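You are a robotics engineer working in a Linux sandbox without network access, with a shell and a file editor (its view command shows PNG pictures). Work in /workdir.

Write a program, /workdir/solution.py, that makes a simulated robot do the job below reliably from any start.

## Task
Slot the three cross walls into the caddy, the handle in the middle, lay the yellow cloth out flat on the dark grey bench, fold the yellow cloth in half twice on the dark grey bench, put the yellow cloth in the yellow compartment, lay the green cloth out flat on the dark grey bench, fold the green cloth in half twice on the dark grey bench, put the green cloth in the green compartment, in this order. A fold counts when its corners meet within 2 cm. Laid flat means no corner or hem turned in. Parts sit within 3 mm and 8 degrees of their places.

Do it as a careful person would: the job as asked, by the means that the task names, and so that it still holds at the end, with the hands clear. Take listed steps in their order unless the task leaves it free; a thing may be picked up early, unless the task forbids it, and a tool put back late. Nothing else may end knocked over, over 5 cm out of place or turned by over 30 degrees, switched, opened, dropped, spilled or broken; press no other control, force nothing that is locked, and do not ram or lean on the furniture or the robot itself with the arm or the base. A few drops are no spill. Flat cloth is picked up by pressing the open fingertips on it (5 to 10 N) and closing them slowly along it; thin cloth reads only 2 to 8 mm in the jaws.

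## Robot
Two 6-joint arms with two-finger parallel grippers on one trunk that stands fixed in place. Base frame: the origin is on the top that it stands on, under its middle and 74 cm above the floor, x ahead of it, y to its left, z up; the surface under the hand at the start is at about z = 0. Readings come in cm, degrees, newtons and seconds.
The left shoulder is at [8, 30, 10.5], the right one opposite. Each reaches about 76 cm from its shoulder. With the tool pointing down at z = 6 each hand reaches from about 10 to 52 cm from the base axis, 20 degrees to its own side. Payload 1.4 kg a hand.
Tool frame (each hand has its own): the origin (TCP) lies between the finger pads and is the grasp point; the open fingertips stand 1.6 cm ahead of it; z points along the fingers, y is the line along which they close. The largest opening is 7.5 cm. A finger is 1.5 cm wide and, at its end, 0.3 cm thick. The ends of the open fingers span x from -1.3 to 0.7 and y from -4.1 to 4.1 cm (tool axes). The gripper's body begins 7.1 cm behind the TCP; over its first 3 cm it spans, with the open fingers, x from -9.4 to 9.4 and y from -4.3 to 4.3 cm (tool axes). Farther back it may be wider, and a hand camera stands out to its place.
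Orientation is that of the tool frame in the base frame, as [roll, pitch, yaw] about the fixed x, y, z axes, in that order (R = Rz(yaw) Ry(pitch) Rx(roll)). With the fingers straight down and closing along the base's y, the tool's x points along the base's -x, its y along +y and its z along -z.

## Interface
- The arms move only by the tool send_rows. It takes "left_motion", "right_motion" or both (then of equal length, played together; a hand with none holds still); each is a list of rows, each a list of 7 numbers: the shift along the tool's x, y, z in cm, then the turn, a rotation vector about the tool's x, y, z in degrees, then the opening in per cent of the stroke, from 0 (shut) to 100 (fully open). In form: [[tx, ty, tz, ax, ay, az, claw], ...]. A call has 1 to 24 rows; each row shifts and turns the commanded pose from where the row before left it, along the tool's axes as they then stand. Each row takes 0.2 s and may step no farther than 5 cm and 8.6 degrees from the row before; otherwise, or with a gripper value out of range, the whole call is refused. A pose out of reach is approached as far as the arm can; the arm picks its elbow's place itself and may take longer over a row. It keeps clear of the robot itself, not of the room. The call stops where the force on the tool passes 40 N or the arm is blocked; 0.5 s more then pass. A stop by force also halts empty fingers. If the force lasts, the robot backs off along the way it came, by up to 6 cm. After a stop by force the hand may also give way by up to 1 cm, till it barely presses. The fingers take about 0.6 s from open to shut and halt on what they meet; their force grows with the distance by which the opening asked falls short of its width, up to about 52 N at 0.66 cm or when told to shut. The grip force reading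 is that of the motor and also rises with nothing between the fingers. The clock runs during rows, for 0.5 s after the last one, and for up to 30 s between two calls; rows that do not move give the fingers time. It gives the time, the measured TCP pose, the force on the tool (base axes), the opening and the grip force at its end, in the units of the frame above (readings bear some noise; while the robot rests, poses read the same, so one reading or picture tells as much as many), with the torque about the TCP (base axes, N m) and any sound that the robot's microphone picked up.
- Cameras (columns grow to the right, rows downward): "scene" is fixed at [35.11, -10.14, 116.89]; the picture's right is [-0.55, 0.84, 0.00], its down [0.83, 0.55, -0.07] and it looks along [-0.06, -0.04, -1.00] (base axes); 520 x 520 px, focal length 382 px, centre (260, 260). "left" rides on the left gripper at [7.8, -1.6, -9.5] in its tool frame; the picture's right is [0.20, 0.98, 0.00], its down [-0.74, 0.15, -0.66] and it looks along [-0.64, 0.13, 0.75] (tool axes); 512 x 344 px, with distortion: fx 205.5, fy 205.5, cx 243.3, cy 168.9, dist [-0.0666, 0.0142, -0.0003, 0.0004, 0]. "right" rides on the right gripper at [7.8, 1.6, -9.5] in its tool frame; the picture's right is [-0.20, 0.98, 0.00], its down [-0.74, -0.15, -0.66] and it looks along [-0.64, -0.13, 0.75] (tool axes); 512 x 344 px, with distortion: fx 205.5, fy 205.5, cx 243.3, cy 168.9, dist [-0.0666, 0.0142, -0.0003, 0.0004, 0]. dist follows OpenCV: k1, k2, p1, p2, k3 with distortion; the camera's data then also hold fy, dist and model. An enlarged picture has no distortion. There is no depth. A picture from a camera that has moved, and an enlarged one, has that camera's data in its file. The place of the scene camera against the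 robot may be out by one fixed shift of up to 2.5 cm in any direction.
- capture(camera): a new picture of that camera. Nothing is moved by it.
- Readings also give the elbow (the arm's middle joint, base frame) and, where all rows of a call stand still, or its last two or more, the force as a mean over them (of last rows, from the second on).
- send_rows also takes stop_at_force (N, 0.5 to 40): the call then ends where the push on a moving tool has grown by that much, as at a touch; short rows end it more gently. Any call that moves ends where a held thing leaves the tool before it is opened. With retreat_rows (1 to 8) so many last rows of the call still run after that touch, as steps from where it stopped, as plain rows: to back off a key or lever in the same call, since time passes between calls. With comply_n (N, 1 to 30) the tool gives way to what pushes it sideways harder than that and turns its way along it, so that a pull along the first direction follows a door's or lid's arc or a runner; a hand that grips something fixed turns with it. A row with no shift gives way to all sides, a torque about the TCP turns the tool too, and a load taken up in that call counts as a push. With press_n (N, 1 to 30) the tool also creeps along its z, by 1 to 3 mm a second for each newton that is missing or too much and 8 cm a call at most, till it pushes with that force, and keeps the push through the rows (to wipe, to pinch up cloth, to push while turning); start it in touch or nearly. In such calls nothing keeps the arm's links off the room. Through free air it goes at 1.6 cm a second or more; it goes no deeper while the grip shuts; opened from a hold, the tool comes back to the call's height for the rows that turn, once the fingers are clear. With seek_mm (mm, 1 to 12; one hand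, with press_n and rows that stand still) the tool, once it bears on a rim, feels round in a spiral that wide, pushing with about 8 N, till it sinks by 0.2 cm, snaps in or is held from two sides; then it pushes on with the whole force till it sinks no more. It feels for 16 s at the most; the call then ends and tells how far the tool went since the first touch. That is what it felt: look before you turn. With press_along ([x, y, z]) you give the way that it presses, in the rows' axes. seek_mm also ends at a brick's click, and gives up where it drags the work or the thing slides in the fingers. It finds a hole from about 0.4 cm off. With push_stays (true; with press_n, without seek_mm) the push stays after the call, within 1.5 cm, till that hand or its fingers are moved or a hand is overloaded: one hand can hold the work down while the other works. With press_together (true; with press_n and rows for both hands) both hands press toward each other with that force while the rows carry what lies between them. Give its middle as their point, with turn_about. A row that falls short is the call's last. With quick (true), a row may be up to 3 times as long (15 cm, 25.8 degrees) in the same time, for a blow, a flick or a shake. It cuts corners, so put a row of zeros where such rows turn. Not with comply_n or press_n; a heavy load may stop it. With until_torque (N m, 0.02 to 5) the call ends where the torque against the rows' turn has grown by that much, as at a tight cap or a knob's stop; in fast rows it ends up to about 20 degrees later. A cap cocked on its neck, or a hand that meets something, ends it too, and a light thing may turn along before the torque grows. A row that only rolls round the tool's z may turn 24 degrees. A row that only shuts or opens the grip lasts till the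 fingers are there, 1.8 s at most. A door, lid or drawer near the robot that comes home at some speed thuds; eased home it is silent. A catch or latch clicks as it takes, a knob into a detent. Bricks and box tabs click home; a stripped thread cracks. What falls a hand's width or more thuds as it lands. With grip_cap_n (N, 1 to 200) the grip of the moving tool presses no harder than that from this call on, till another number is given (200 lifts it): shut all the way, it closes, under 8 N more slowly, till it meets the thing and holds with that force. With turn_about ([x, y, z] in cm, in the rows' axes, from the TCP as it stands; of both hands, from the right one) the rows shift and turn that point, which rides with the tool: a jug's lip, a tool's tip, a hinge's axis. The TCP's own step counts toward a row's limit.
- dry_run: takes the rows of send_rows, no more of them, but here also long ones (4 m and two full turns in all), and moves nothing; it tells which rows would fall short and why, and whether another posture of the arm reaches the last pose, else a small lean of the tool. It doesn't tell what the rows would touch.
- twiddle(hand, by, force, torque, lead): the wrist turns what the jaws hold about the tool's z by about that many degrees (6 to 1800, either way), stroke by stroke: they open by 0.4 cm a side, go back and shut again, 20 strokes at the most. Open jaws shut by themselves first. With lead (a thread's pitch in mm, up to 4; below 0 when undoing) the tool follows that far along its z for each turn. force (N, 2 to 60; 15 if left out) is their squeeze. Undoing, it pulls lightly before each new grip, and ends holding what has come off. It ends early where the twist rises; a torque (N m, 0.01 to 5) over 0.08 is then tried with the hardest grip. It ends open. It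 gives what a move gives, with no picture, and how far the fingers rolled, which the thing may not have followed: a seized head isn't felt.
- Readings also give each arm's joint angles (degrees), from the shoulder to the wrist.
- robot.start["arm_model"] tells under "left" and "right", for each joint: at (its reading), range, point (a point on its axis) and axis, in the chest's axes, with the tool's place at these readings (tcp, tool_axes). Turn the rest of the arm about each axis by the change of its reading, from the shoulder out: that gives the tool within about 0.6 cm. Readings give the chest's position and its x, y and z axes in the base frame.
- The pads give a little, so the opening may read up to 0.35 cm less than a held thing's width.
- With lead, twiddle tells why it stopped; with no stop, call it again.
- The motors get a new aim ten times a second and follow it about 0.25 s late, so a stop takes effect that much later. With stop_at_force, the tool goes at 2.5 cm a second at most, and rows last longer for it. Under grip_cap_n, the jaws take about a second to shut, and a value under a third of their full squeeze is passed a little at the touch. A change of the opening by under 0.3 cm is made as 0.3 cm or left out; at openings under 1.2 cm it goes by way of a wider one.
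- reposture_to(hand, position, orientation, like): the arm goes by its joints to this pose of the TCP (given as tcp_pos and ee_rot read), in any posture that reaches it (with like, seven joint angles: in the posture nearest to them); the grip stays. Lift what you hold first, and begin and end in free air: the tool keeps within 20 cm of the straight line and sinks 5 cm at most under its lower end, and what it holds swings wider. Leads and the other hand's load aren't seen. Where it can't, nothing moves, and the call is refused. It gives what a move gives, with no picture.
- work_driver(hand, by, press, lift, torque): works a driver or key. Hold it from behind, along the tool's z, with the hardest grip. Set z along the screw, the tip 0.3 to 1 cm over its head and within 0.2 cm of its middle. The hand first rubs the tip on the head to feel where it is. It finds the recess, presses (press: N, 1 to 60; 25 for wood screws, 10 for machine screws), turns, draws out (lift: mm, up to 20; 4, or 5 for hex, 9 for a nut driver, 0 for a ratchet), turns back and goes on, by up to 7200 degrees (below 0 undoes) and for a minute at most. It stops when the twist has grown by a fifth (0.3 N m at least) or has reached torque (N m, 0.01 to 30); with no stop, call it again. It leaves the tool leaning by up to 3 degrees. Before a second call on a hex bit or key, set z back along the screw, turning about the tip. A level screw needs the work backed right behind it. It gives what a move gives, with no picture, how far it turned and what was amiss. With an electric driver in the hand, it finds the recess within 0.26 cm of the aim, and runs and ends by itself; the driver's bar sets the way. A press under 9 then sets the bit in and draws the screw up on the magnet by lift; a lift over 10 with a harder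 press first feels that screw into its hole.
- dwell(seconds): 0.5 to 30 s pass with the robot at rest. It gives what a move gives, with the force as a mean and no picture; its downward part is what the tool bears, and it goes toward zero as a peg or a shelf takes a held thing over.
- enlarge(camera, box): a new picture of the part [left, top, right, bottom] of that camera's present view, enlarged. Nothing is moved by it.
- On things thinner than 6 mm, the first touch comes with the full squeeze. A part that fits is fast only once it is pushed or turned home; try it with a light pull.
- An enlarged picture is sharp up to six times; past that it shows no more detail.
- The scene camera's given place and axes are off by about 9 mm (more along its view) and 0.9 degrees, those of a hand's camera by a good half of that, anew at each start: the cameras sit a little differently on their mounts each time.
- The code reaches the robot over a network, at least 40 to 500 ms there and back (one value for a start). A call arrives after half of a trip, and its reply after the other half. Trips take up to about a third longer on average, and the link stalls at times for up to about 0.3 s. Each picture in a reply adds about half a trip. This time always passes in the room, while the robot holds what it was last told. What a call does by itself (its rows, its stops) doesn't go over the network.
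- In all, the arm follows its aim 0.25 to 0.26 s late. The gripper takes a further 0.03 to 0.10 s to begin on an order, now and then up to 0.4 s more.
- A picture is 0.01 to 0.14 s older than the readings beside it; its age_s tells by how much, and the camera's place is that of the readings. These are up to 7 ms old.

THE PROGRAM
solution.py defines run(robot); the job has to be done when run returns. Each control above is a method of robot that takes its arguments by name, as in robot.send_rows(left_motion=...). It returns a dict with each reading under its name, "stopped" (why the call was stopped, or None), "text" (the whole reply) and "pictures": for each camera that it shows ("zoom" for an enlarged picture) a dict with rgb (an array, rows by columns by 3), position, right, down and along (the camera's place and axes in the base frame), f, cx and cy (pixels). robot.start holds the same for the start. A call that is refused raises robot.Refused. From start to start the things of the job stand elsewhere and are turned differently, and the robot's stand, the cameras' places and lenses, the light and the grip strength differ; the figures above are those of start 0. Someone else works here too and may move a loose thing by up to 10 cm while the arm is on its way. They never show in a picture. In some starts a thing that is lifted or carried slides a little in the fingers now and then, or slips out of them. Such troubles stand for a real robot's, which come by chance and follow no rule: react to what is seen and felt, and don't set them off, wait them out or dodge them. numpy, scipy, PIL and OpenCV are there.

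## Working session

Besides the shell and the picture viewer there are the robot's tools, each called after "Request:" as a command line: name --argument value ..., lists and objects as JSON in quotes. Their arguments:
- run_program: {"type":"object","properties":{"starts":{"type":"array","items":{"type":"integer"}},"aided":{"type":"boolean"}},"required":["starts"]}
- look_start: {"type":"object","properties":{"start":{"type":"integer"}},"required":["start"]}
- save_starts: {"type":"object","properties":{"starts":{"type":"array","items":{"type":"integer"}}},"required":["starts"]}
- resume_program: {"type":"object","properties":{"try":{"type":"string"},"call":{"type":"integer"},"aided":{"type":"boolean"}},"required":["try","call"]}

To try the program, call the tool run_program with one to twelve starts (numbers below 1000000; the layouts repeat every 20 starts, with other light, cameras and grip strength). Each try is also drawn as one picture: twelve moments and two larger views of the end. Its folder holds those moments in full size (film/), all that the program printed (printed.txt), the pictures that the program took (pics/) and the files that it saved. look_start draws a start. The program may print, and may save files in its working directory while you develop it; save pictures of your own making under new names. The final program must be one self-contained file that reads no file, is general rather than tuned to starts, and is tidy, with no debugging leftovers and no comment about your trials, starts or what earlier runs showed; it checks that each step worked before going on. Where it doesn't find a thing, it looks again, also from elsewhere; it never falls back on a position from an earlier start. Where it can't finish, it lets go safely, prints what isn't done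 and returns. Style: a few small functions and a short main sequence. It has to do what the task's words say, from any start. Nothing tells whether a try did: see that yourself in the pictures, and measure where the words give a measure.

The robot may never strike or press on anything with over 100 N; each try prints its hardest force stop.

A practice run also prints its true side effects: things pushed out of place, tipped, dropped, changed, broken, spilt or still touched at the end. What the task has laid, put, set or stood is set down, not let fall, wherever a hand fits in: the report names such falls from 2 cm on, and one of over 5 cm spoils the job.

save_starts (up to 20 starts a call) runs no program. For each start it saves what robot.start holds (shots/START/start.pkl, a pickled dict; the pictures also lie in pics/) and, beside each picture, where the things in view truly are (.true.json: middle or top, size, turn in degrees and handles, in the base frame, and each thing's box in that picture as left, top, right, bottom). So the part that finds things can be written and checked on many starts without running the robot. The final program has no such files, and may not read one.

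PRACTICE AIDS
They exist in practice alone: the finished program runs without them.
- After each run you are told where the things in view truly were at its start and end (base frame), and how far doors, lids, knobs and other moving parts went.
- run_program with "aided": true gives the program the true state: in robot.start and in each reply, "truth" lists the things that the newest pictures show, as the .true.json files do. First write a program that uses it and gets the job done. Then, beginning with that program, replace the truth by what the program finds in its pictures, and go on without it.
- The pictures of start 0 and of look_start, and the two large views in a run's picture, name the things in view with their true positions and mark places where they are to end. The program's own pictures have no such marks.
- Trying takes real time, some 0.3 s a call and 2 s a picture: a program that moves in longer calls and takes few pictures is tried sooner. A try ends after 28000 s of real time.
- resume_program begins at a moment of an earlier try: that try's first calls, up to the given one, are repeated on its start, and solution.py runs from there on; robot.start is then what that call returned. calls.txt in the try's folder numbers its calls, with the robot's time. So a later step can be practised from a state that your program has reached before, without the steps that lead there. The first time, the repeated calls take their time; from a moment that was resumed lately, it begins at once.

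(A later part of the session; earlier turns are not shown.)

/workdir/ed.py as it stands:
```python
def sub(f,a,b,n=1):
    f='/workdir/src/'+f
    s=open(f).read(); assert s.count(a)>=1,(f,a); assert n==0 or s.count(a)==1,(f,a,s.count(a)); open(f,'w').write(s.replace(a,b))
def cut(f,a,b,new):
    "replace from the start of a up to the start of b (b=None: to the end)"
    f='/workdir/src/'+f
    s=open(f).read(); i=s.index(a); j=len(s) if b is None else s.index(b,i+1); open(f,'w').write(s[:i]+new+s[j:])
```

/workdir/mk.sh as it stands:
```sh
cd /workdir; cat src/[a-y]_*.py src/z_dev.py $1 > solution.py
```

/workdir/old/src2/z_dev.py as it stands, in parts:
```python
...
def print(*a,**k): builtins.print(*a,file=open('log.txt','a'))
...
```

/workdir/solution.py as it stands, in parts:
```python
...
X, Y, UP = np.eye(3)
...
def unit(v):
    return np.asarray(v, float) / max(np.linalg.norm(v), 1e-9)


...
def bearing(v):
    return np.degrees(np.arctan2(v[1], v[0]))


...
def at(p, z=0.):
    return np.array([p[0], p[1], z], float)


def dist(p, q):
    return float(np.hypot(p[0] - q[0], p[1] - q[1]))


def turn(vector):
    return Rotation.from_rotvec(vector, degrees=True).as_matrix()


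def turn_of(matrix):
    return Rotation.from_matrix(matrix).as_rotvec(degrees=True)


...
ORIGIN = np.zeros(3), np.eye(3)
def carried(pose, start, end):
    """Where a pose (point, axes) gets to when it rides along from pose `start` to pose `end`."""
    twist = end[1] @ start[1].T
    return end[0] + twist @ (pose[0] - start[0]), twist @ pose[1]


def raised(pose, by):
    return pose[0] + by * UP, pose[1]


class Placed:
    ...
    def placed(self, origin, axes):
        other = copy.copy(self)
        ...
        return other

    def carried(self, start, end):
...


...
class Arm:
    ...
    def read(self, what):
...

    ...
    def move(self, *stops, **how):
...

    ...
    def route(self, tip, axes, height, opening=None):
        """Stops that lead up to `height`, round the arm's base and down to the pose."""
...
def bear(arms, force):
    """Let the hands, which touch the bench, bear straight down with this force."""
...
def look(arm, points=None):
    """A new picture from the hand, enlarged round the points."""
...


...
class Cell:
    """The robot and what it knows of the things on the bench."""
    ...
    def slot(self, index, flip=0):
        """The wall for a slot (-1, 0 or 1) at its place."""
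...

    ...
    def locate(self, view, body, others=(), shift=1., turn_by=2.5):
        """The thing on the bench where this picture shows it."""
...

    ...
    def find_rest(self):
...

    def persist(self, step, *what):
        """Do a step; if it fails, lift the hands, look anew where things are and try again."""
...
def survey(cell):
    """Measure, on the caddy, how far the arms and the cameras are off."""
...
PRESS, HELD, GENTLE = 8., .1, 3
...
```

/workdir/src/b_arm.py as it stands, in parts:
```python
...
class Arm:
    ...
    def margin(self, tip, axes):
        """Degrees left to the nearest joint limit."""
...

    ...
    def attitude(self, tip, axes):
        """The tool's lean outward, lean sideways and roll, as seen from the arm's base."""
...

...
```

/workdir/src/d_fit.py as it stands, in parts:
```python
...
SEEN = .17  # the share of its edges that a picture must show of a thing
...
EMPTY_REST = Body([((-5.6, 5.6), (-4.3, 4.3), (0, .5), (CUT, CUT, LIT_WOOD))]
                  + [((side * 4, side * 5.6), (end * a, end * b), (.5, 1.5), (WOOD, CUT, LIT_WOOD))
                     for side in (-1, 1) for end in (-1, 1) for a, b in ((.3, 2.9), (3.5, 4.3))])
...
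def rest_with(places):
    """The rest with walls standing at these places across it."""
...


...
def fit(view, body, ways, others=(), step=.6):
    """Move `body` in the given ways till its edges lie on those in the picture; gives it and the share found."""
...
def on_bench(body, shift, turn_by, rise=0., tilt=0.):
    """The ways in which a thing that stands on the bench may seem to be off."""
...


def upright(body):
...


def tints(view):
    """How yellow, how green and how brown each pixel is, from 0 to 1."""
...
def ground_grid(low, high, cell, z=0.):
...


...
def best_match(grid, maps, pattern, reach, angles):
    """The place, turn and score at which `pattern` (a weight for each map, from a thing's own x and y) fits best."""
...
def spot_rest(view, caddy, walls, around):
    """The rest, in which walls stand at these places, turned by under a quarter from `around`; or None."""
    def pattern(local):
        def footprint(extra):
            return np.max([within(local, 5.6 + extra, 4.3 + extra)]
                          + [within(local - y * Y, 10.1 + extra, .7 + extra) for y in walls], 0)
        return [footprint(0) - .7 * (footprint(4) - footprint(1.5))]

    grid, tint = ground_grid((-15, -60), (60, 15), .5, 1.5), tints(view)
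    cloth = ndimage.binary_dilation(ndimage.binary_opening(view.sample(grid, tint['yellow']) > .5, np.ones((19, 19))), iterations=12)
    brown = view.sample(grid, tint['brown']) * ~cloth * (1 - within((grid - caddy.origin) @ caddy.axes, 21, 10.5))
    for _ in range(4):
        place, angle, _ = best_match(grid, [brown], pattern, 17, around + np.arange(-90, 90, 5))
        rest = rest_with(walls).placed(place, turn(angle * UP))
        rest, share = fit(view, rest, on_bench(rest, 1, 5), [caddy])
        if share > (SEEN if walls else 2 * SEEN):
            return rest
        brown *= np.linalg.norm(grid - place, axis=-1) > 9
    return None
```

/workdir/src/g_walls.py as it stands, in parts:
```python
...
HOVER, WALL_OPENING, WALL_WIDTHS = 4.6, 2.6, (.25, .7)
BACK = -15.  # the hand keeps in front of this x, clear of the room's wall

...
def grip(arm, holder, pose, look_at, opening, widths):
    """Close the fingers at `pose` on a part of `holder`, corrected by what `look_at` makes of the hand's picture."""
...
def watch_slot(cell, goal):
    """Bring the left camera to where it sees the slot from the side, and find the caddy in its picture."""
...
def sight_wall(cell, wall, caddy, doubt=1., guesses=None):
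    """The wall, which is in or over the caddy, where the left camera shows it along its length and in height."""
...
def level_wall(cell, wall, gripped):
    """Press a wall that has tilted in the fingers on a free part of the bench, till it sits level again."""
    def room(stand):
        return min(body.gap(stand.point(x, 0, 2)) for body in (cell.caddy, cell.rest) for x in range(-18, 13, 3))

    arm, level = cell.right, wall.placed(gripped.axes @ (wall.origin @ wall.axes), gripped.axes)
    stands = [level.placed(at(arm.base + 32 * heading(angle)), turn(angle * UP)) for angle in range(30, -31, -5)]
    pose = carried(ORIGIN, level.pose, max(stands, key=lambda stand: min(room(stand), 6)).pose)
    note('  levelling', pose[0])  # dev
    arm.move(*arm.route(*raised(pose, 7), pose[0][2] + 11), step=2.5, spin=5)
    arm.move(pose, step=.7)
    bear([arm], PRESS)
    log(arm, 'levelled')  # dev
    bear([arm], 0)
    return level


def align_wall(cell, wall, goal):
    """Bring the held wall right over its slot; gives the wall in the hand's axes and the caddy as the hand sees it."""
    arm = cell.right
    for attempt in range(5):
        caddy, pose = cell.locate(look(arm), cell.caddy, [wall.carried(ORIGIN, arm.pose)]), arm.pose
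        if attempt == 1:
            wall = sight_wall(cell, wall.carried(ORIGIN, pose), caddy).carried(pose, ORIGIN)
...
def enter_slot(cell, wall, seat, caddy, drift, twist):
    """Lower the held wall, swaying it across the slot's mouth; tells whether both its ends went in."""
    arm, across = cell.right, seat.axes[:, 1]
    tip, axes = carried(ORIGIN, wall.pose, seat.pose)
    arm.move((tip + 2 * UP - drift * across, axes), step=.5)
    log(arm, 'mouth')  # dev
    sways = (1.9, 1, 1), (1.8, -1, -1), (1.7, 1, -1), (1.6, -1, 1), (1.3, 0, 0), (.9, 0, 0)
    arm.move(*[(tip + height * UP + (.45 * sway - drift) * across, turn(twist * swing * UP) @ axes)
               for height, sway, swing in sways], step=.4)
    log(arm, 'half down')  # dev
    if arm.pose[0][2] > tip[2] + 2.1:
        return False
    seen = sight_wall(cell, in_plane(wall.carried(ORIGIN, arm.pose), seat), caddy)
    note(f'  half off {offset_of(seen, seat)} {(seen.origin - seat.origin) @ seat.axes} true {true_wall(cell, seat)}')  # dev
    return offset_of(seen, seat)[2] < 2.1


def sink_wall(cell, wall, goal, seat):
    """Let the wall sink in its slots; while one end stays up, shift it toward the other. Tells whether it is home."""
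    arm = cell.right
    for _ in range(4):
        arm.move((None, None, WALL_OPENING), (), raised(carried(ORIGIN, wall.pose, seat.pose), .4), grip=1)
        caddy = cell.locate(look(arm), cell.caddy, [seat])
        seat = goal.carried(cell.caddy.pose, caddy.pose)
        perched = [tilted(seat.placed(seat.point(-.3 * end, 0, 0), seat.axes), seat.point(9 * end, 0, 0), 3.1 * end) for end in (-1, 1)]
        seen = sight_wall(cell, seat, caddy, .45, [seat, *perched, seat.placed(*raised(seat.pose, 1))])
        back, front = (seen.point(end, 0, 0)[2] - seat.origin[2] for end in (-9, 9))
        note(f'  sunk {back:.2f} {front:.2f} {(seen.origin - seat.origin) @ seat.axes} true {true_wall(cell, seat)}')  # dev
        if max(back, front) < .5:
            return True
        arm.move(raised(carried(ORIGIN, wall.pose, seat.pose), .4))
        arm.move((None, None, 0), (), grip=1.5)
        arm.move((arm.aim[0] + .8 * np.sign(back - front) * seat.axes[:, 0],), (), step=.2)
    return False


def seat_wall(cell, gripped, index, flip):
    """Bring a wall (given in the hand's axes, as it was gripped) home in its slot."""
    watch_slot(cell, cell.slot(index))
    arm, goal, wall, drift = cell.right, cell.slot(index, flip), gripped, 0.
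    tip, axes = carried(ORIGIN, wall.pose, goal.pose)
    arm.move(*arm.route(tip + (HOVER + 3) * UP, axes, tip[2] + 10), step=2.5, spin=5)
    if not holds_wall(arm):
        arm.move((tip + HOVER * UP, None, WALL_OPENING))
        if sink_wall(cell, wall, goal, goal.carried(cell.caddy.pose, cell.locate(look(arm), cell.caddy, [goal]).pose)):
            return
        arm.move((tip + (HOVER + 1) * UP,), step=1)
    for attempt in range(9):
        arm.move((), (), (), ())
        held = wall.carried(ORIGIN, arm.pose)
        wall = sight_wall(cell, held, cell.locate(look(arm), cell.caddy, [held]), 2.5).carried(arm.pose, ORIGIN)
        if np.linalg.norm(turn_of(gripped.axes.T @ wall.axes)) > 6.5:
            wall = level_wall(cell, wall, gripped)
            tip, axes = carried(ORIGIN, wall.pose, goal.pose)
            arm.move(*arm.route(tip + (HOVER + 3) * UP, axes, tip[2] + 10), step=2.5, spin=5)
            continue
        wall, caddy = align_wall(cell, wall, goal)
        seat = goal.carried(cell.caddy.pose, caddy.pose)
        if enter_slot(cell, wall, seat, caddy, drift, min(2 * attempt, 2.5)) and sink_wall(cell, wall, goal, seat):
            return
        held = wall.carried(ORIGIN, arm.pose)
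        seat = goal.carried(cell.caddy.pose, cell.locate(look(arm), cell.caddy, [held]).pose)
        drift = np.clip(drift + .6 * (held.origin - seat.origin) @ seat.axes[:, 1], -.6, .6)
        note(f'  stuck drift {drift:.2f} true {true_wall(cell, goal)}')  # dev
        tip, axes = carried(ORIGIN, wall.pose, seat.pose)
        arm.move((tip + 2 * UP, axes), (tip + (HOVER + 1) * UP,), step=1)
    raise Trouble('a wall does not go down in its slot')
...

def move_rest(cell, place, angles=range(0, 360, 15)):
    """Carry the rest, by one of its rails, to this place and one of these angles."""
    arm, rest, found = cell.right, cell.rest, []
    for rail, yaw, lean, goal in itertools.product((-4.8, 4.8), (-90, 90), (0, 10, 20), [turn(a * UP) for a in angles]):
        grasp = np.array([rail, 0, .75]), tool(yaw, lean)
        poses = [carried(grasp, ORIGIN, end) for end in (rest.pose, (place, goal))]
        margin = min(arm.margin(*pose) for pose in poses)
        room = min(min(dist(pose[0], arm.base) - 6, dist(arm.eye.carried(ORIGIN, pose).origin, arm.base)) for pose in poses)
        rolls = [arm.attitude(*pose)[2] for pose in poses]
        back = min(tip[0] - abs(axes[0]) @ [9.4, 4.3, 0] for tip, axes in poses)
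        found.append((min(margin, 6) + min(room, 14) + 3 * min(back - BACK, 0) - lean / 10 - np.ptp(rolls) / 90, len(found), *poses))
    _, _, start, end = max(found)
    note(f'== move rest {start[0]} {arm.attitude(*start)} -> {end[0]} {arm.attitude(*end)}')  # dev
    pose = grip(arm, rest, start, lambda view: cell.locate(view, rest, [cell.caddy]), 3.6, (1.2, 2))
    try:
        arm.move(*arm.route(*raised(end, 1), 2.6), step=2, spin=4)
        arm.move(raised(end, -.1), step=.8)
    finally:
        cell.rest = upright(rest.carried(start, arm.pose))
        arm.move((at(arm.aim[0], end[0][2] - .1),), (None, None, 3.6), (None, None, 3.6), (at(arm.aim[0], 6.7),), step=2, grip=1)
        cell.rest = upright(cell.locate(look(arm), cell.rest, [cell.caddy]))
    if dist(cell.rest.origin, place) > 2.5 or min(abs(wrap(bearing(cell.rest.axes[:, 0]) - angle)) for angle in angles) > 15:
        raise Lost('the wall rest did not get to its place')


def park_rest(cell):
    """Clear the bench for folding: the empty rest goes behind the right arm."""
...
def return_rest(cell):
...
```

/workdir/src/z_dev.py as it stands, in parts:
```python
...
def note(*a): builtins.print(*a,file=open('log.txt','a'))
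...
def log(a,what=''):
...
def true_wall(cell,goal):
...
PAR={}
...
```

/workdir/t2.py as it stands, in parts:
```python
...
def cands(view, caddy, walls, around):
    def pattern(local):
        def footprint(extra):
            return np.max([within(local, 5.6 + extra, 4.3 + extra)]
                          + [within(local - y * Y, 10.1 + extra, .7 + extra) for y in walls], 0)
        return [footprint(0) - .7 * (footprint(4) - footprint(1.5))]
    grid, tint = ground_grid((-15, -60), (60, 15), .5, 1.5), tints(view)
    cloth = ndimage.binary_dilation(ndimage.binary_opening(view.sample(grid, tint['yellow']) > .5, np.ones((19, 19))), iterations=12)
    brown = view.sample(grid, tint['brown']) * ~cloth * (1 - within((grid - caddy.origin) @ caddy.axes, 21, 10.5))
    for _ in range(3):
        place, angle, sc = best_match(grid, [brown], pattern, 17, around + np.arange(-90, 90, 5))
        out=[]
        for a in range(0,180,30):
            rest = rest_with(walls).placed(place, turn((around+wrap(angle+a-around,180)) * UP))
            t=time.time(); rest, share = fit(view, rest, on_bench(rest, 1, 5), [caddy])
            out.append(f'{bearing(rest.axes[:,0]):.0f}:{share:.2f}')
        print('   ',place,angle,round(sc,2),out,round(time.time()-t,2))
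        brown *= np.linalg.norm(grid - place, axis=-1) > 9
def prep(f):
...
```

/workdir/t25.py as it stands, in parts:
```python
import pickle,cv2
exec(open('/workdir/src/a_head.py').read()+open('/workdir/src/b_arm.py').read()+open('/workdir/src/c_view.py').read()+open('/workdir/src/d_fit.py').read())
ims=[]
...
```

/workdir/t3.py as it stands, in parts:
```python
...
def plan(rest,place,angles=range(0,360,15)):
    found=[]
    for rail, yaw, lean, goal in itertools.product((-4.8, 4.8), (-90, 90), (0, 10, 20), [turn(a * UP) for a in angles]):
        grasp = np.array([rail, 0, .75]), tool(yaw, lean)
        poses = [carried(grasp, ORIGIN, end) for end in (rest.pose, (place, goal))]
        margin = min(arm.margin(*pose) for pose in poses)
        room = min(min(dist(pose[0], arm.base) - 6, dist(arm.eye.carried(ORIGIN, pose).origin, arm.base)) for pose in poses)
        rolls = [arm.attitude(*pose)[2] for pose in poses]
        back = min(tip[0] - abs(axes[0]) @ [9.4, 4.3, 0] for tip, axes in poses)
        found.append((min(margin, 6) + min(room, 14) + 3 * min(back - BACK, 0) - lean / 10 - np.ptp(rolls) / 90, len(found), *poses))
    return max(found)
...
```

```bash
cd /workdir; PYTHONPATH=. python3 - <<'E'
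from ed import *
# --- rest search: best of all candidates
sub('d_fit.py', '''    grid, tint = ground_grid((-15, -60), (60, 15), .5, 1.5), tints(view)
''', '''    grid, tint, found = ground_grid((-20, -80), (60, 15), .5, 1.5), tints(view), []
''')
sub('d_fit.py', '''        place, angle, _ = best_match(grid, [brown], pattern, 17, around + np.arange(-90, 90, 5))
        rest = rest_with(walls).placed(place, turn(angle * UP))
        rest, share = fit(view, rest, on_bench(rest, 1, 5), [caddy])
        if share > (SEEN if walls else 2 * SEEN):
            return rest
        brown *= np.linalg.norm(grid - place, axis=-1) > 9
    return None
''', '''        place, angle, _ = best_match(grid, [brown], pattern, 17, around + np.arange(-90, 90, 5))
        rest = rest_with(walls).placed(place, turn(angle * UP))
        found.append(fit(view, rest, on_bench(rest, 1, 5), [caddy]))
        brown *= np.linalg.norm(grid - place, axis=-1) > 9
    rest, share = max(found, key=lambda each: each[1])
    return rest if share > (SEEN if walls else 2 * SEEN) else None
''')
# --- rest carry
sub('g_walls.py', "room = min(min(dist(pose[0], arm.base) - 6, dist(arm.eye.carried(ORIGIN, pose).origin, arm.base)) for pose in poses)",
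    "room = min(min(dist(pose[0], arm.base) - 3, lens_room(arm, pose)) for pose in poses)")
sub('g_walls.py', '''def move_rest(cell, place''', '''def lens_room(arm, pose):
    """How far the hand's camera is from the arm's base at this pose."""
    return dist(arm.eye.carried(ORIGIN, pose[:2]).origin, arm.base)


def move_rest(cell, place''')
sub('g_walls.py', '''        arm.move(*arm.route(*raised(end, 1), 2.6), step=2, spin=4)
        arm.move(raised(end, -.1), step=.8)
    finally:
        cell.rest = upright(rest.carried(start, arm.pose))
        arm.move((at(arm.aim[0], end[0][2] - .1),), (None, None, 3.6), (None, None, 3.6), (at(arm.aim[0], 6.7),), step=2, grip=1)
''', '''        lift, *stops = arm.route(*raised(end, 1), 2.6)
        arm.move(lift, *[(tip + max(11.8 - lens_room(arm, (tip, axes)), 0) * unit(at(tip - arm.base)), axes)
                         for tip, axes, *_ in stops], step=2, spin=4)
        arm.move(raised(end, -.1), step=.8)
    finally:
        cell.rest = upright(rest.carried(start, arm.pose))
        with contextlib.suppress(Stopped):
            arm.move((at(arm.aim[0], end[0][2] - .1),), step=2)
        arm.move((None, None, 3.6), (None, None, 3.6), (at(arm.aim[0], 6.7),), step=2, grip=1)
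''')
# --- sinking: the hand's camera may face only the caddy's side
sub('g_walls.py', '''def sink_wall(cell, wall, goal, seat):
    """Let the wall sink in its slots; while one end stays up, shift it toward the other. Tells whether it is home."""
    arm = cell.right
    for _ in range(4):
        arm.move((None, None, WALL_OPENING), (), raised(carried(ORIGIN, wall.pose, seat.pose), .4), grip=1)
        caddy = cell.locate(look(arm), cell.caddy, [seat])
''', '''def sink_wall(cell, wall, goal, caddy):
    """Let the wall sink in its slots; while one end stays up, shift it toward the other. Tells whether it is home."""
    arm, seat = cell.right, goal.carried(cell.caddy.pose, caddy.pose)
    for _ in range(4):
        arm.move((None, None, WALL_OPENING), (), raised(carried(ORIGIN, wall.pose, seat.pose), .4), grip=1)
        with contextlib.suppress(Lost):  # this low, the camera may face nothing but the caddy's side
            caddy = cell.locate(look(arm), cell.caddy, [seat])
''')
sub('g_walls.py', "if sink_wall(cell, wall, goal, goal.carried(cell.caddy.pose, cell.locate(look(arm), cell.caddy, [goal]).pose)):",
    "if sink_wall(cell, wall, goal, cell.locate(look(arm), cell.caddy, [goal])):")
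sub('g_walls.py', "and sink_wall(cell, wall, goal, seat):", "and sink_wall(cell, wall, goal, caddy):")
# --- levelling: a wall that slips out stands on the bench
sub('g_walls.py', '''    pose = carried(ORIGIN, level.pose, max(stands, key=lambda stand: min(room(stand), 6)).pose)
''', '''    stand = max(stands, key=lambda stand: min(room(stand), 6))
    pose = carried(ORIGIN, level.pose, stand.pose)
''')
sub('g_walls.py', '''    arm.move(pose, step=.7)
    bear([arm], PRESS)
    log(arm, 'levelled')  # dev
    bear([arm], 0)
    return level
''', '''    try:
        arm.move(pose, step=.7)
        bear([arm], PRESS)
        log(arm, 'levelled')  # dev
        bear([arm], 0)
        arm.move(raised(pose, 3), step=1.5)
        return level
    except Slipped:
        arm.move((None, None, WALL_OPENING), (), grip=1.5)
        grip(arm, stand, carried(ORIGIN, gripped.pose, stand.pose), lambda view: cell.locate(view, stand, [cell.caddy, cell.rest]),
             WALL_OPENING, WALL_WIDTHS)
        return gripped
''')
# --- entry
sub('g_walls.py', '''    """Lower the held wall, swaying it across the slot's mouth; tells whether both its ends went in."""
    arm, across = cell.right, seat.axes[:, 1]
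    tip, axes = carried(ORIGIN, wall.pose, seat.pose)
    arm.move((tip + 2 * UP - drift * across, axes), step=.5)
    log(arm, 'mouth')  # dev
    sways = (1.9, 1, 1), (1.8, -1, -1), (1.7, 1, -1), (1.6, -1, 1), (1.3, 0, 0), (.9, 0, 0)
    arm.move(*[(tip + height * UP + (.45 * sway - drift) * across, turn(twist * swing * UP) @ axes)
               for height, sway, swing in sways], step=.4)
''', '''    """Lower the held wall slowly, swinging its ends across the mouths of their slots; tells whether both went in."""
    arm, across = cell.right, seat.axes[:, 1]
    tip, axes = carried(ORIGIN, wall.pose, seat.pose)
    twist, sway, count = PAR.get('entry', (3, 0, 14))  # dev
    swings = [(tip + height * UP + (sway * (-1) ** (i // 2) - drift) * across, turn(twist * (-1) ** i * UP) @ axes)
              for i, height in enumerate(np.linspace(3.9, 1.3, count))]
    arm.move(*swings, (tip + .9 * UP - drift * across, axes), step=.5, spin=2.5)
''')
E
cat > e50.py <<'E'
VARS=[(3,0,14),(4.5,0,14),(3,.5,14)]
def trials(cell,index,order):
    gripped,flip=cell.persist(take_wall,index)
    watch_slot(cell, cell.slot(index))
    arm, goal, wall = cell.right, cell.slot(index, flip), gripped
    tip, axes = carried(ORIGIN, wall.pose, goal.pose)
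    arm.move(*arm.route(tip + (HOVER + 3) * UP, axes, tip[2] + 10), step=2.5, spin=5)
    while order:
        arm.move((), (), (), ())
        held = wall.carried(ORIGIN, arm.pose)
        wall = sight_wall(cell, held, cell.locate(look(arm), cell.caddy, [held]), 2.5).carried(arm.pose, ORIGIN)
        if np.linalg.norm(turn_of(gripped.axes.T @ wall.axes)) > 6.5:
            wall = level_wall(cell, wall, gripped)
            tip, axes = carried(ORIGIN, wall.pose, goal.pose)
            arm.move(*arm.route(tip + (HOVER + 3) * UP, axes, tip[2] + 10), step=2.5, spin=5)
            continue
        wall, caddy = align_wall(cell, wall, goal)
        seat = goal.carried(cell.caddy.pose, caddy.pose)
        PAR['entry']=order.pop()
        before=true_wall(cell,goal)
        ok=enter_slot(cell, wall, seat, caddy, 0, 0)
        note('TRIAL',index,PAR['entry'],ok,'|',before,'|',true_wall(cell,goal))
        if not order and ok and sink_wall(cell, wall, goal, caddy):
            break
        tip, axes = carried(ORIGIN, wall.pose, seat.pose)
        arm.move((tip + 2 * UP, axes), (tip + (HOVER + 1) * UP,), step=1)
    else:
        cell.persist(seat_wall, gripped, index, flip)
    cell.right.move(raised(cell.right.aim, 6), step=2)
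    cell.slotted.append(index)
    note(f'  released {true_wall(cell, cell.slot(index))}')
def main(robot):
    cell=Cell(robot); DEV['cell']=cell; rng=DEV['rng']
    try:
        survey(cell); cell.find_rest()
        trials(cell,0,[VARS[rng.integers(3)]])
        trials(cell,1,[VARS[i] for _ in range(2) for i in rng.permutation(3)])
        trials(cell,-1,[VARS[rng.integers(3)]])
        park_rest(cell); return_rest(cell)
    except Exception:
        note('TROUBLE',traceback.format_exc()); print('trouble')
E
bash mk.sh e50.py; python3 -c "import ast;ast.parse(open('solution.py').read())"; cat > t5.py <<'E'
from t2 import *
import time
for f,w in (('311/pics/102',[3.2]),('311/pics/017',[-3.2,0,3.2]),('310/pics/172',[3.2]),('310/pics/019',[-3.2,0,3.2]),('304/pics/171',[]),('304/pics/017',[-3.2,0,3.2]),('304/pics/195',[])):
    v,c=prep(f'runs/086_start{f}_scene.png'); t=time.time(); r=spot_rest(v,c,w,0.); print(f,r and (r.origin,bearing(r.axes[:,0])),time.time()-t)
E
python3 t5.py; sed -i 's/dist(pose\[0\], arm.base) - 6/dist(pose[0], arm.base) - 3/' t3.py; python3 t3.py; cat mockc.py | head -60
```

```text
311/pics/102 (array([ 31.93, -17.32,   0.  ]), np.float64(-2.8627192763831397)) 2.855093479156494
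311/pics/017 (array([ 32.09, -17.71,   0.  ]), np.float64(-3.0866935299508165)) 3.2292630672454834
310/pics/172 (array([ 27.79, -21.57,   0.  ]), np.float64(-7.291999056282266)) 2.9264535903930664
310/pics/019 (array([ 27.88, -21.77,   0.  ]), np.float64(-6.798861816419831)) 3.5460541248321533
304/pics/171 (array([ 31.28, -31.9 ,   0.  ]), np.float64(26.868119456722393)) 2.197378158569336
304/pics/017 (array([ 23.88, -25.52,   0.  ]), np.float64(38.0623455814326)) 2.644160270690918
304/pics/195 None 2.239051103591919
(31.5, -31.5) 16.345084469613013
   [ 31.25 -40.35   2.6 ] 27.3 [-0.    0.   42.72] lens [ 29.45 -32.63  13.63] 23.6 [-27.87  10.43 112.22  57.19   0.    37.13]
   [ 23.26 -47.79   2.6 ] 24.8 [-0.    0.   21.13] lens [ 21.73 -40.02  13.63] 18.6 [-49.01   6.83 116.44  56.59   0.    17.99]
   [ 13.82 -50.87   2.6 ] 22.3 [-0.    0.   -0.46] lens [ 12.56 -43.05  13.63] 14.6 [-69.39   2.08 121.62  56.17  -0.    -0.39]
   [  4.95 -49.76   2.6 ] 19.8 [ -0.     0.   -22.05] lens [  3.96 -41.9   13.63] 12.1 [-89.09  -3.94 127.55  56.27  -0.   -18.09]
   [ -1.75 -45.45   2.6 ] 17.3 [ -0.     0.   -43.64] lens [ -2.46 -37.56  13.63] 11.3 [-108.2   -11.35  133.88   57.36   -0.    -35.2 ]
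   [ -5.36 -39.46   2.6 ] 14.8 [ -0.     0.   -65.23] lens [ -5.8  -31.55  13.63] 11.9 [-126.72  -20.23  140.13   60.     -0.    -51.72]
   [ -5.36 -39.46   1.75] 14.8 [ -0.     0.   -65.23] lens [ -5.8  -31.55  12.78] 11.9 [-126.72  -19.54  141.72   57.72    0.    -51.72]
(23.1, -24) 16.306215605618167
   [ 19.4  -33.13   2.6 ] 13.8 [  -0.    0. -109.] lens [ 18.57 -41.01  13.63] 16.7 [  5.48 -31.37 146.08  65.23  -0.   -90.36]
   [ 16.73 -38.85   2.6 ] 13.9 [  -0.      0.   -104.19] lens [ 11.94 -45.16  13.63] 16.3 [-21.13 -29.94 145.42  64.45  -0.   -85.8 ]
   [ 11.74 -42.82   2.6 ] 14.0 [ -0.     0.   -99.39] lens [  4.37 -45.74  13.63] 15.8 [-47.85 -28.54 144.75  63.71  -0.   -81.35]
   [  5.44 -44.17   2.6 ] 14.2 [ -0.     0.   -94.58] lens [ -2.37 -42.86  13.63] 15.3 [-74.66 -27.16 144.06  63.02  -0.   -76.99]
   [ -0.86 -42.57   2.6 ] 14.3 [ -0.     0.   -89.78] lens [ -6.87 -37.41  13.63] 14.8 [-101.56  -25.81  143.36   62.37   -0.    -72.72]
   [ -5.84 -38.3    2.6 ] 14.5 [ -0.     0.   -84.98] lens [ -8.31 -30.77  13.63] 14.3 [-128.53  -24.51  142.65   61.77   -0.    -68.53]
   [ -5.84 -38.3    1.75] 14.5 [ -0.     0.   -84.98] lens [ -8.31 -30.77  12.78] 14.3 [-128.53  -23.86  144.3    59.48    0.    -68.53]
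(28.1, -15.3) 17.421905539997052
   [ 27.24 -22.45   2.6 ] 22.5 [ -0.     0.   -36.69] lens [ 21.58 -27.99  13.63] 15.7 [ 25.32   1.04 122.69  56.14  -0.   -30.93]
   [ 27.4  -31.22   2.6 ] 21.4 [ -0.     0.   -40.76] lens [ 20.25 -34.65  13.63] 15.0 [  3.35  -1.72 125.44  56.15  -0.   -34.15]
   [ 24.25 -38.94   2.6 ] 20.3 [ -0.     0.   -44.84] lens [ 16.39 -39.89  13.63] 14.3 [-18.55  -4.55 128.11  56.32  -0.   -37.3 ]
   [ 18.63 -44.48   2.6 ] 19.2 [ -0.     0.   -48.92] lens [ 10.87 -42.86  13.63] 13.7 [-40.39  -7.48 130.71  56.66  -0.   -40.39]
   [ 11.67 -47.2    2.6 ] 18.1 [ -0.   0. -53.] lens [  4.85 -43.16  13.63] 13.2 [-62.14 -10.5  133.21  57.18  -0.   -43.39]
   [  4.64 -46.95   2.6 ] 17.0 [ -0.     0.   -57.07] lens [ -0.52 -40.93  13.63] 12.7 [-83.79 -13.63 135.63  57.9   -0.   -46.29]
   [ -1.31 -44.11   2.6 ] 15.9 [ -0.     0.   -61.15] lens [ -4.27 -36.76  13.63] 12.3 [-105.33  -16.87  137.94   58.84   -0.    -49.08]
   [ -5.36 -39.46   2.6 ] 14.8 [ -0.     0.   -65.23] lens [ -5.8  -31.55  13.63] 11.9 [-126.72  -20.23  140.13   60.     -0.    -51.72]
   [ -5.36 -39.46   1.75] 14.8 [ -0.     0.   -65.23] lens [ -5.8  -31.55  12.78] 11.9 [-126.72  -19.54  141.72   57.72    0.    -51.72]
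# whole pipeline offline, with a made-up cloth
import sys,pickle,os,numpy as np
from mock import Mock
def go(n,show):
    g={}; exec(open('/workdir/solution.py').read(),g); os.chdir('/workdir'); m=Mock(n)
    os.makedirs('/tmp/mock',exist_ok=True); os.chdir('/tmp/mock'); os.system('rm -f *')
    fit0=g['fit']
    g['fit']=lambda v,b,w,o=(),**k: fit0(v,b,w,o,**k) if v.size[0]==v.size[1] else (b,.5)
    g['Arm'].width=property(lambda a: float(a.read('gripper_width')) if a.read('gripper_width')>.25 else type('W',(float,),{'__lt__':lambda s,o:o>.28,'__gt__':lambda s,o:True})(.28))
    g['solve_errors']=lambda arms,s,c:(c,[1]*6)
    S={}
    def see(cell,colour,expected,toward=0.):
        cell.stand_aside(); st=g['DEV']['stage']; k=S[colour,st]=S.get((colour,st),0)+1; g['DEV']['view']=None
        s={'flat':(28.4,28.4),'once':(14.2,28.4),'twice':(14,14.1),'in':(14,14)}[st]; ang=toward-ANG
        if st=='flat' and k>1: expected=np.array([32.5,-26.1,0])
        if st=='flat' and k==1: ang=30
        if st=='twice' and k<=2: s=(14.2,28.4)
        if st=='flat' and k==2: s=(SP,SP); expected=np.array([43-SP/2,-23.5,0])
        G=g['ground_grid']((-s[0]/2-1,-s[1]/2-1),(s[0]/2+1,s[1]/2+1),.2); mask=(abs(G[...,0])<s[0]/2)&(abs(G[...,1])<s[1]/2)
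        return g['Patch'](G@g['turn']([0,0,-ang])+expected,mask,toward)
    g['see_cloth']=see; g['Patch'].bow=(-.4,.3); g['sight_hem']=lambda cell,v,c,corner,o,i,s,d=0,whole=1:corner+i*s; g['tr']=g['keep_patch']=g['cloth_patch']=lambda *a:None
    if SKIP: g['slot_wall']=lambda cell,i:(cell.slotted.append(i),cell.waiting.pop(),setattr(cell,'rest',g['rest_with'](cell.waiting).placed(*cell.rest.pose)))
    g['run'](m); L=[l for l in open('log.txt') if l.startswith(('##','== move','Trou','  File','RETRY',' spread','   span','   STOP','   TEXT')) or 'Error' in l or 'Trouble' in l]; print(n,''.join(L)[-show:])
ANG=float(os.environ.get('ANG',0)); SKIP=int(os.environ.get('SKIP',1)); SP=float(os.environ.get('SP',20))
for n in sys.argv[2:]: go(int(n),int(sys.argv[1]))
```

```bash
cd /workdir; PYTHONPATH=. python3 - <<'E'
from ed import *
sub('g_walls.py', "        room = min(min(dist(pose[0], arm.base) - 3, lens_room(arm, pose)) for pose in poses)\n",
 "        room = sum(min(dist(pose[0], arm.base), 20) / 2 + 3 * min(lens_room(arm, pose) - LENS_ROOM, 0) for pose in poses)\n")
sub('g_walls.py', "min(margin, 6) + min(room, 14) + 3 * min(back - BACK, 0)", "min(margin, 6) + room + 3 * min(back - BACK, 0)")
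sub('g_walls.py', "max(11.8 - lens_room(arm, (tip, axes)), 0)", "max(LENS_ROOM - lens_room(arm, (tip, axes)), 0)")
sub('g_walls.py', "BACK = -15.", "LENS_ROOM = 11.7  # the hand's camera keeps this far from the arm's base\nBACK = -15.")
sub('g_walls.py', "dist(arm.eye.carried(ORIGIN, pose[:2]).origin", "dist(arm.eye.carried(ORIGIN, pose).origin")
s=open('t3.py').read()
s=s.replace("room = min(min(dist(pose[0], arm.base) - 3, dist(arm.eye.carried(ORIGIN, pose).origin, arm.base)) for pose in poses)","room = sum(min(dist(pose[0], arm.base), 20) / 2 + 3 * min(lens_room(arm, pose) - LENS_ROOM, 0) for pose in poses)").replace("min(room, 14)","room")
open('t3.py','w').write(s)
E
cat > t6.py <<'E'
from t3 import *
P=at(arm.base-[16,10.7,0])
for p,a in (((31.5,-31.5),27),((23.1,-24),37),((28.1,-15.3),-15),((20.5,-15.6),-25),((31.1,-23.4),-23),((30.7,-18.9),37),((25.5,-15.1),35),((21.5,-15),23),((23.4,-14.6),4),((31.6,-17.5),-4)):
    sc,_,s,e=plan(EMPTY_REST.placed(at(p),turn(a*UP)),P)
    r=EMPTY_REST.placed(at(p),turn(a*UP)).carried(s,e)
    sc2,_,s2,e2=plan(r,at(p),[a])
    print(p,a,s[0],arm.attitude(*s),'->',e[0],arm.attitude(*e),'| back',s2[0],arm.attitude(*s2),e2[0],arm.attitude(*e2),round(arm.margin(*e2)))
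E
python3 t6.py; bash mk.sh e43.py; SKIP=0 SP=28.4 timeout 200 python3 mockc.py 700 0 2>&1 | tail -12; bash mk.sh e50.py
```

```text
(31.5, -31.5) 27 [ 35.78 -29.32   0.75] [-0.    0.   64.31] -> [ -5.36 -39.46   0.75] [ -0.     0.   -65.23] | back [ -5.36 -39.46   0.75] [ -0.     0.   -65.23] [ 35.78 -29.32   0.75] [-0.    0.   64.31] 34
(23.1, -24) 37 [ 26.93 -21.11   0.75] [-0.    0.   76.01] -> [ -5.36 -39.46   0.75] [ -0.     0.   -65.23] | back [ -5.36 -39.46   0.75] [ -0.     0.   -65.23] [ 26.93 -21.11   0.75] [-0.    0.   76.01] 36
(28.1, -15.3) -15 [ 23.46 -14.06   0.75] [ -0.     0.   -32.61] -> [ -5.36 -39.46   0.75] [ -0.     0.   -65.23] | back [ -5.36 -39.46   0.75] [ -0.     0.   -65.23] [ 23.46 -14.06   0.75] [ -0.     0.   -32.61] 36
(20.5, -15.6) -25 [ 16.15 -13.57   0.75] [-0.    0.   -6.71] -> [ -5.36 -39.46   0.75] [ -0.     0.   -65.23] | back [ -5.36 -39.46   0.75] [ -0.     0.   -65.23] [ 16.15 -13.57   0.75] [-0.    0.   -6.71] 36
(31.1, -23.4) -23 [ 26.68 -21.52   0.75] [ -0.     0.   -44.72] -> [ -5.36 -39.46   0.75] [ -0.     0.   -65.23] | back [ -5.36 -39.46   0.75] [ -0.     0.   -65.23] [ 26.68 -21.52   0.75] [ -0.     0.   -44.72] 36
(30.7, -18.9) 37 [ 26.87 -21.79   0.75] [  -0.      0.   -105.52] -> [ -5.84 -38.3    0.75] [ -0.     0.   -84.98] | back [ -5.84 -38.3    0.75] [ -0.     0.   -84.98] [ 26.87 -21.79   0.75] [  -0.      0.   -105.52] 24
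(25.5, -15.1) 35 [ 21.57 -17.85   0.75] [ -0.     0.   -87.04] -> [ -5.84 -38.3    0.75] [ -0.     0.   -84.98] | back [ -5.84 -38.3    0.75] [ -0.     0.   -84.98] [ 21.57 -17.85   0.75] [ -0.     0.   -87.04] 35
(21.5, -15) 23 [ 17.08 -16.88   0.75] [ -0.     0.   -63.18] -> [ -5.36 -39.46   0.75] [ -0.     0.   -65.23] | back [ -5.36 -39.46   0.75] [ -0.     0.   -65.23] [ 17.08 -16.88   0.75] [ -0.     0.   -63.18] 35
(23.4, -14.6) 4 [ 18.61 -14.93   0.75] [ -0.     0.   -43.93] -> [ -5.36 -39.46   0.75] [ -0.     0.   -65.23] | back [ -5.36 -39.46   0.75] [ -0.     0.   -65.23] [ 18.61 -14.93   0.75] [ -0.     0.   -43.93] 36
(31.6, -17.5) -4 [ 26.81 -17.17   0.75] [ -0.     0.   -54.34] -> [ -5.36 -39.46   0.75] [ -0.     0.   -65.23] | back [ -5.36 -39.46   0.75] [ -0.     0.   -65.23] [ 26.81 -17.17   0.75] [ -0.     0.   -54.34] 36
0 == move rest [ 22.3  -14.16   0.75] [ -0.     0.   -30.38] -> [ -5.36 -39.46   0.75] [ -0.     0.   -65.23]
## yellow_flat call 155 t=211.8
## yellow_once call 171 t=258.4
## yellow_twice call 196 t=304.4
## yellow_in call 295 t=490.0
## green_flat call 388 t=673.8
## green_once call 404 t=717.2
## green_twice call 429 t=763.2
## green_in call 528 t=948.8
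== move rest [ -5.15 -39.44   0.75] [ -0.     0.   -65.27] -> [ 22.3  -14.16   0.75] [ -0.     0.   -30.38]
## end call 635 t=1164.4
```

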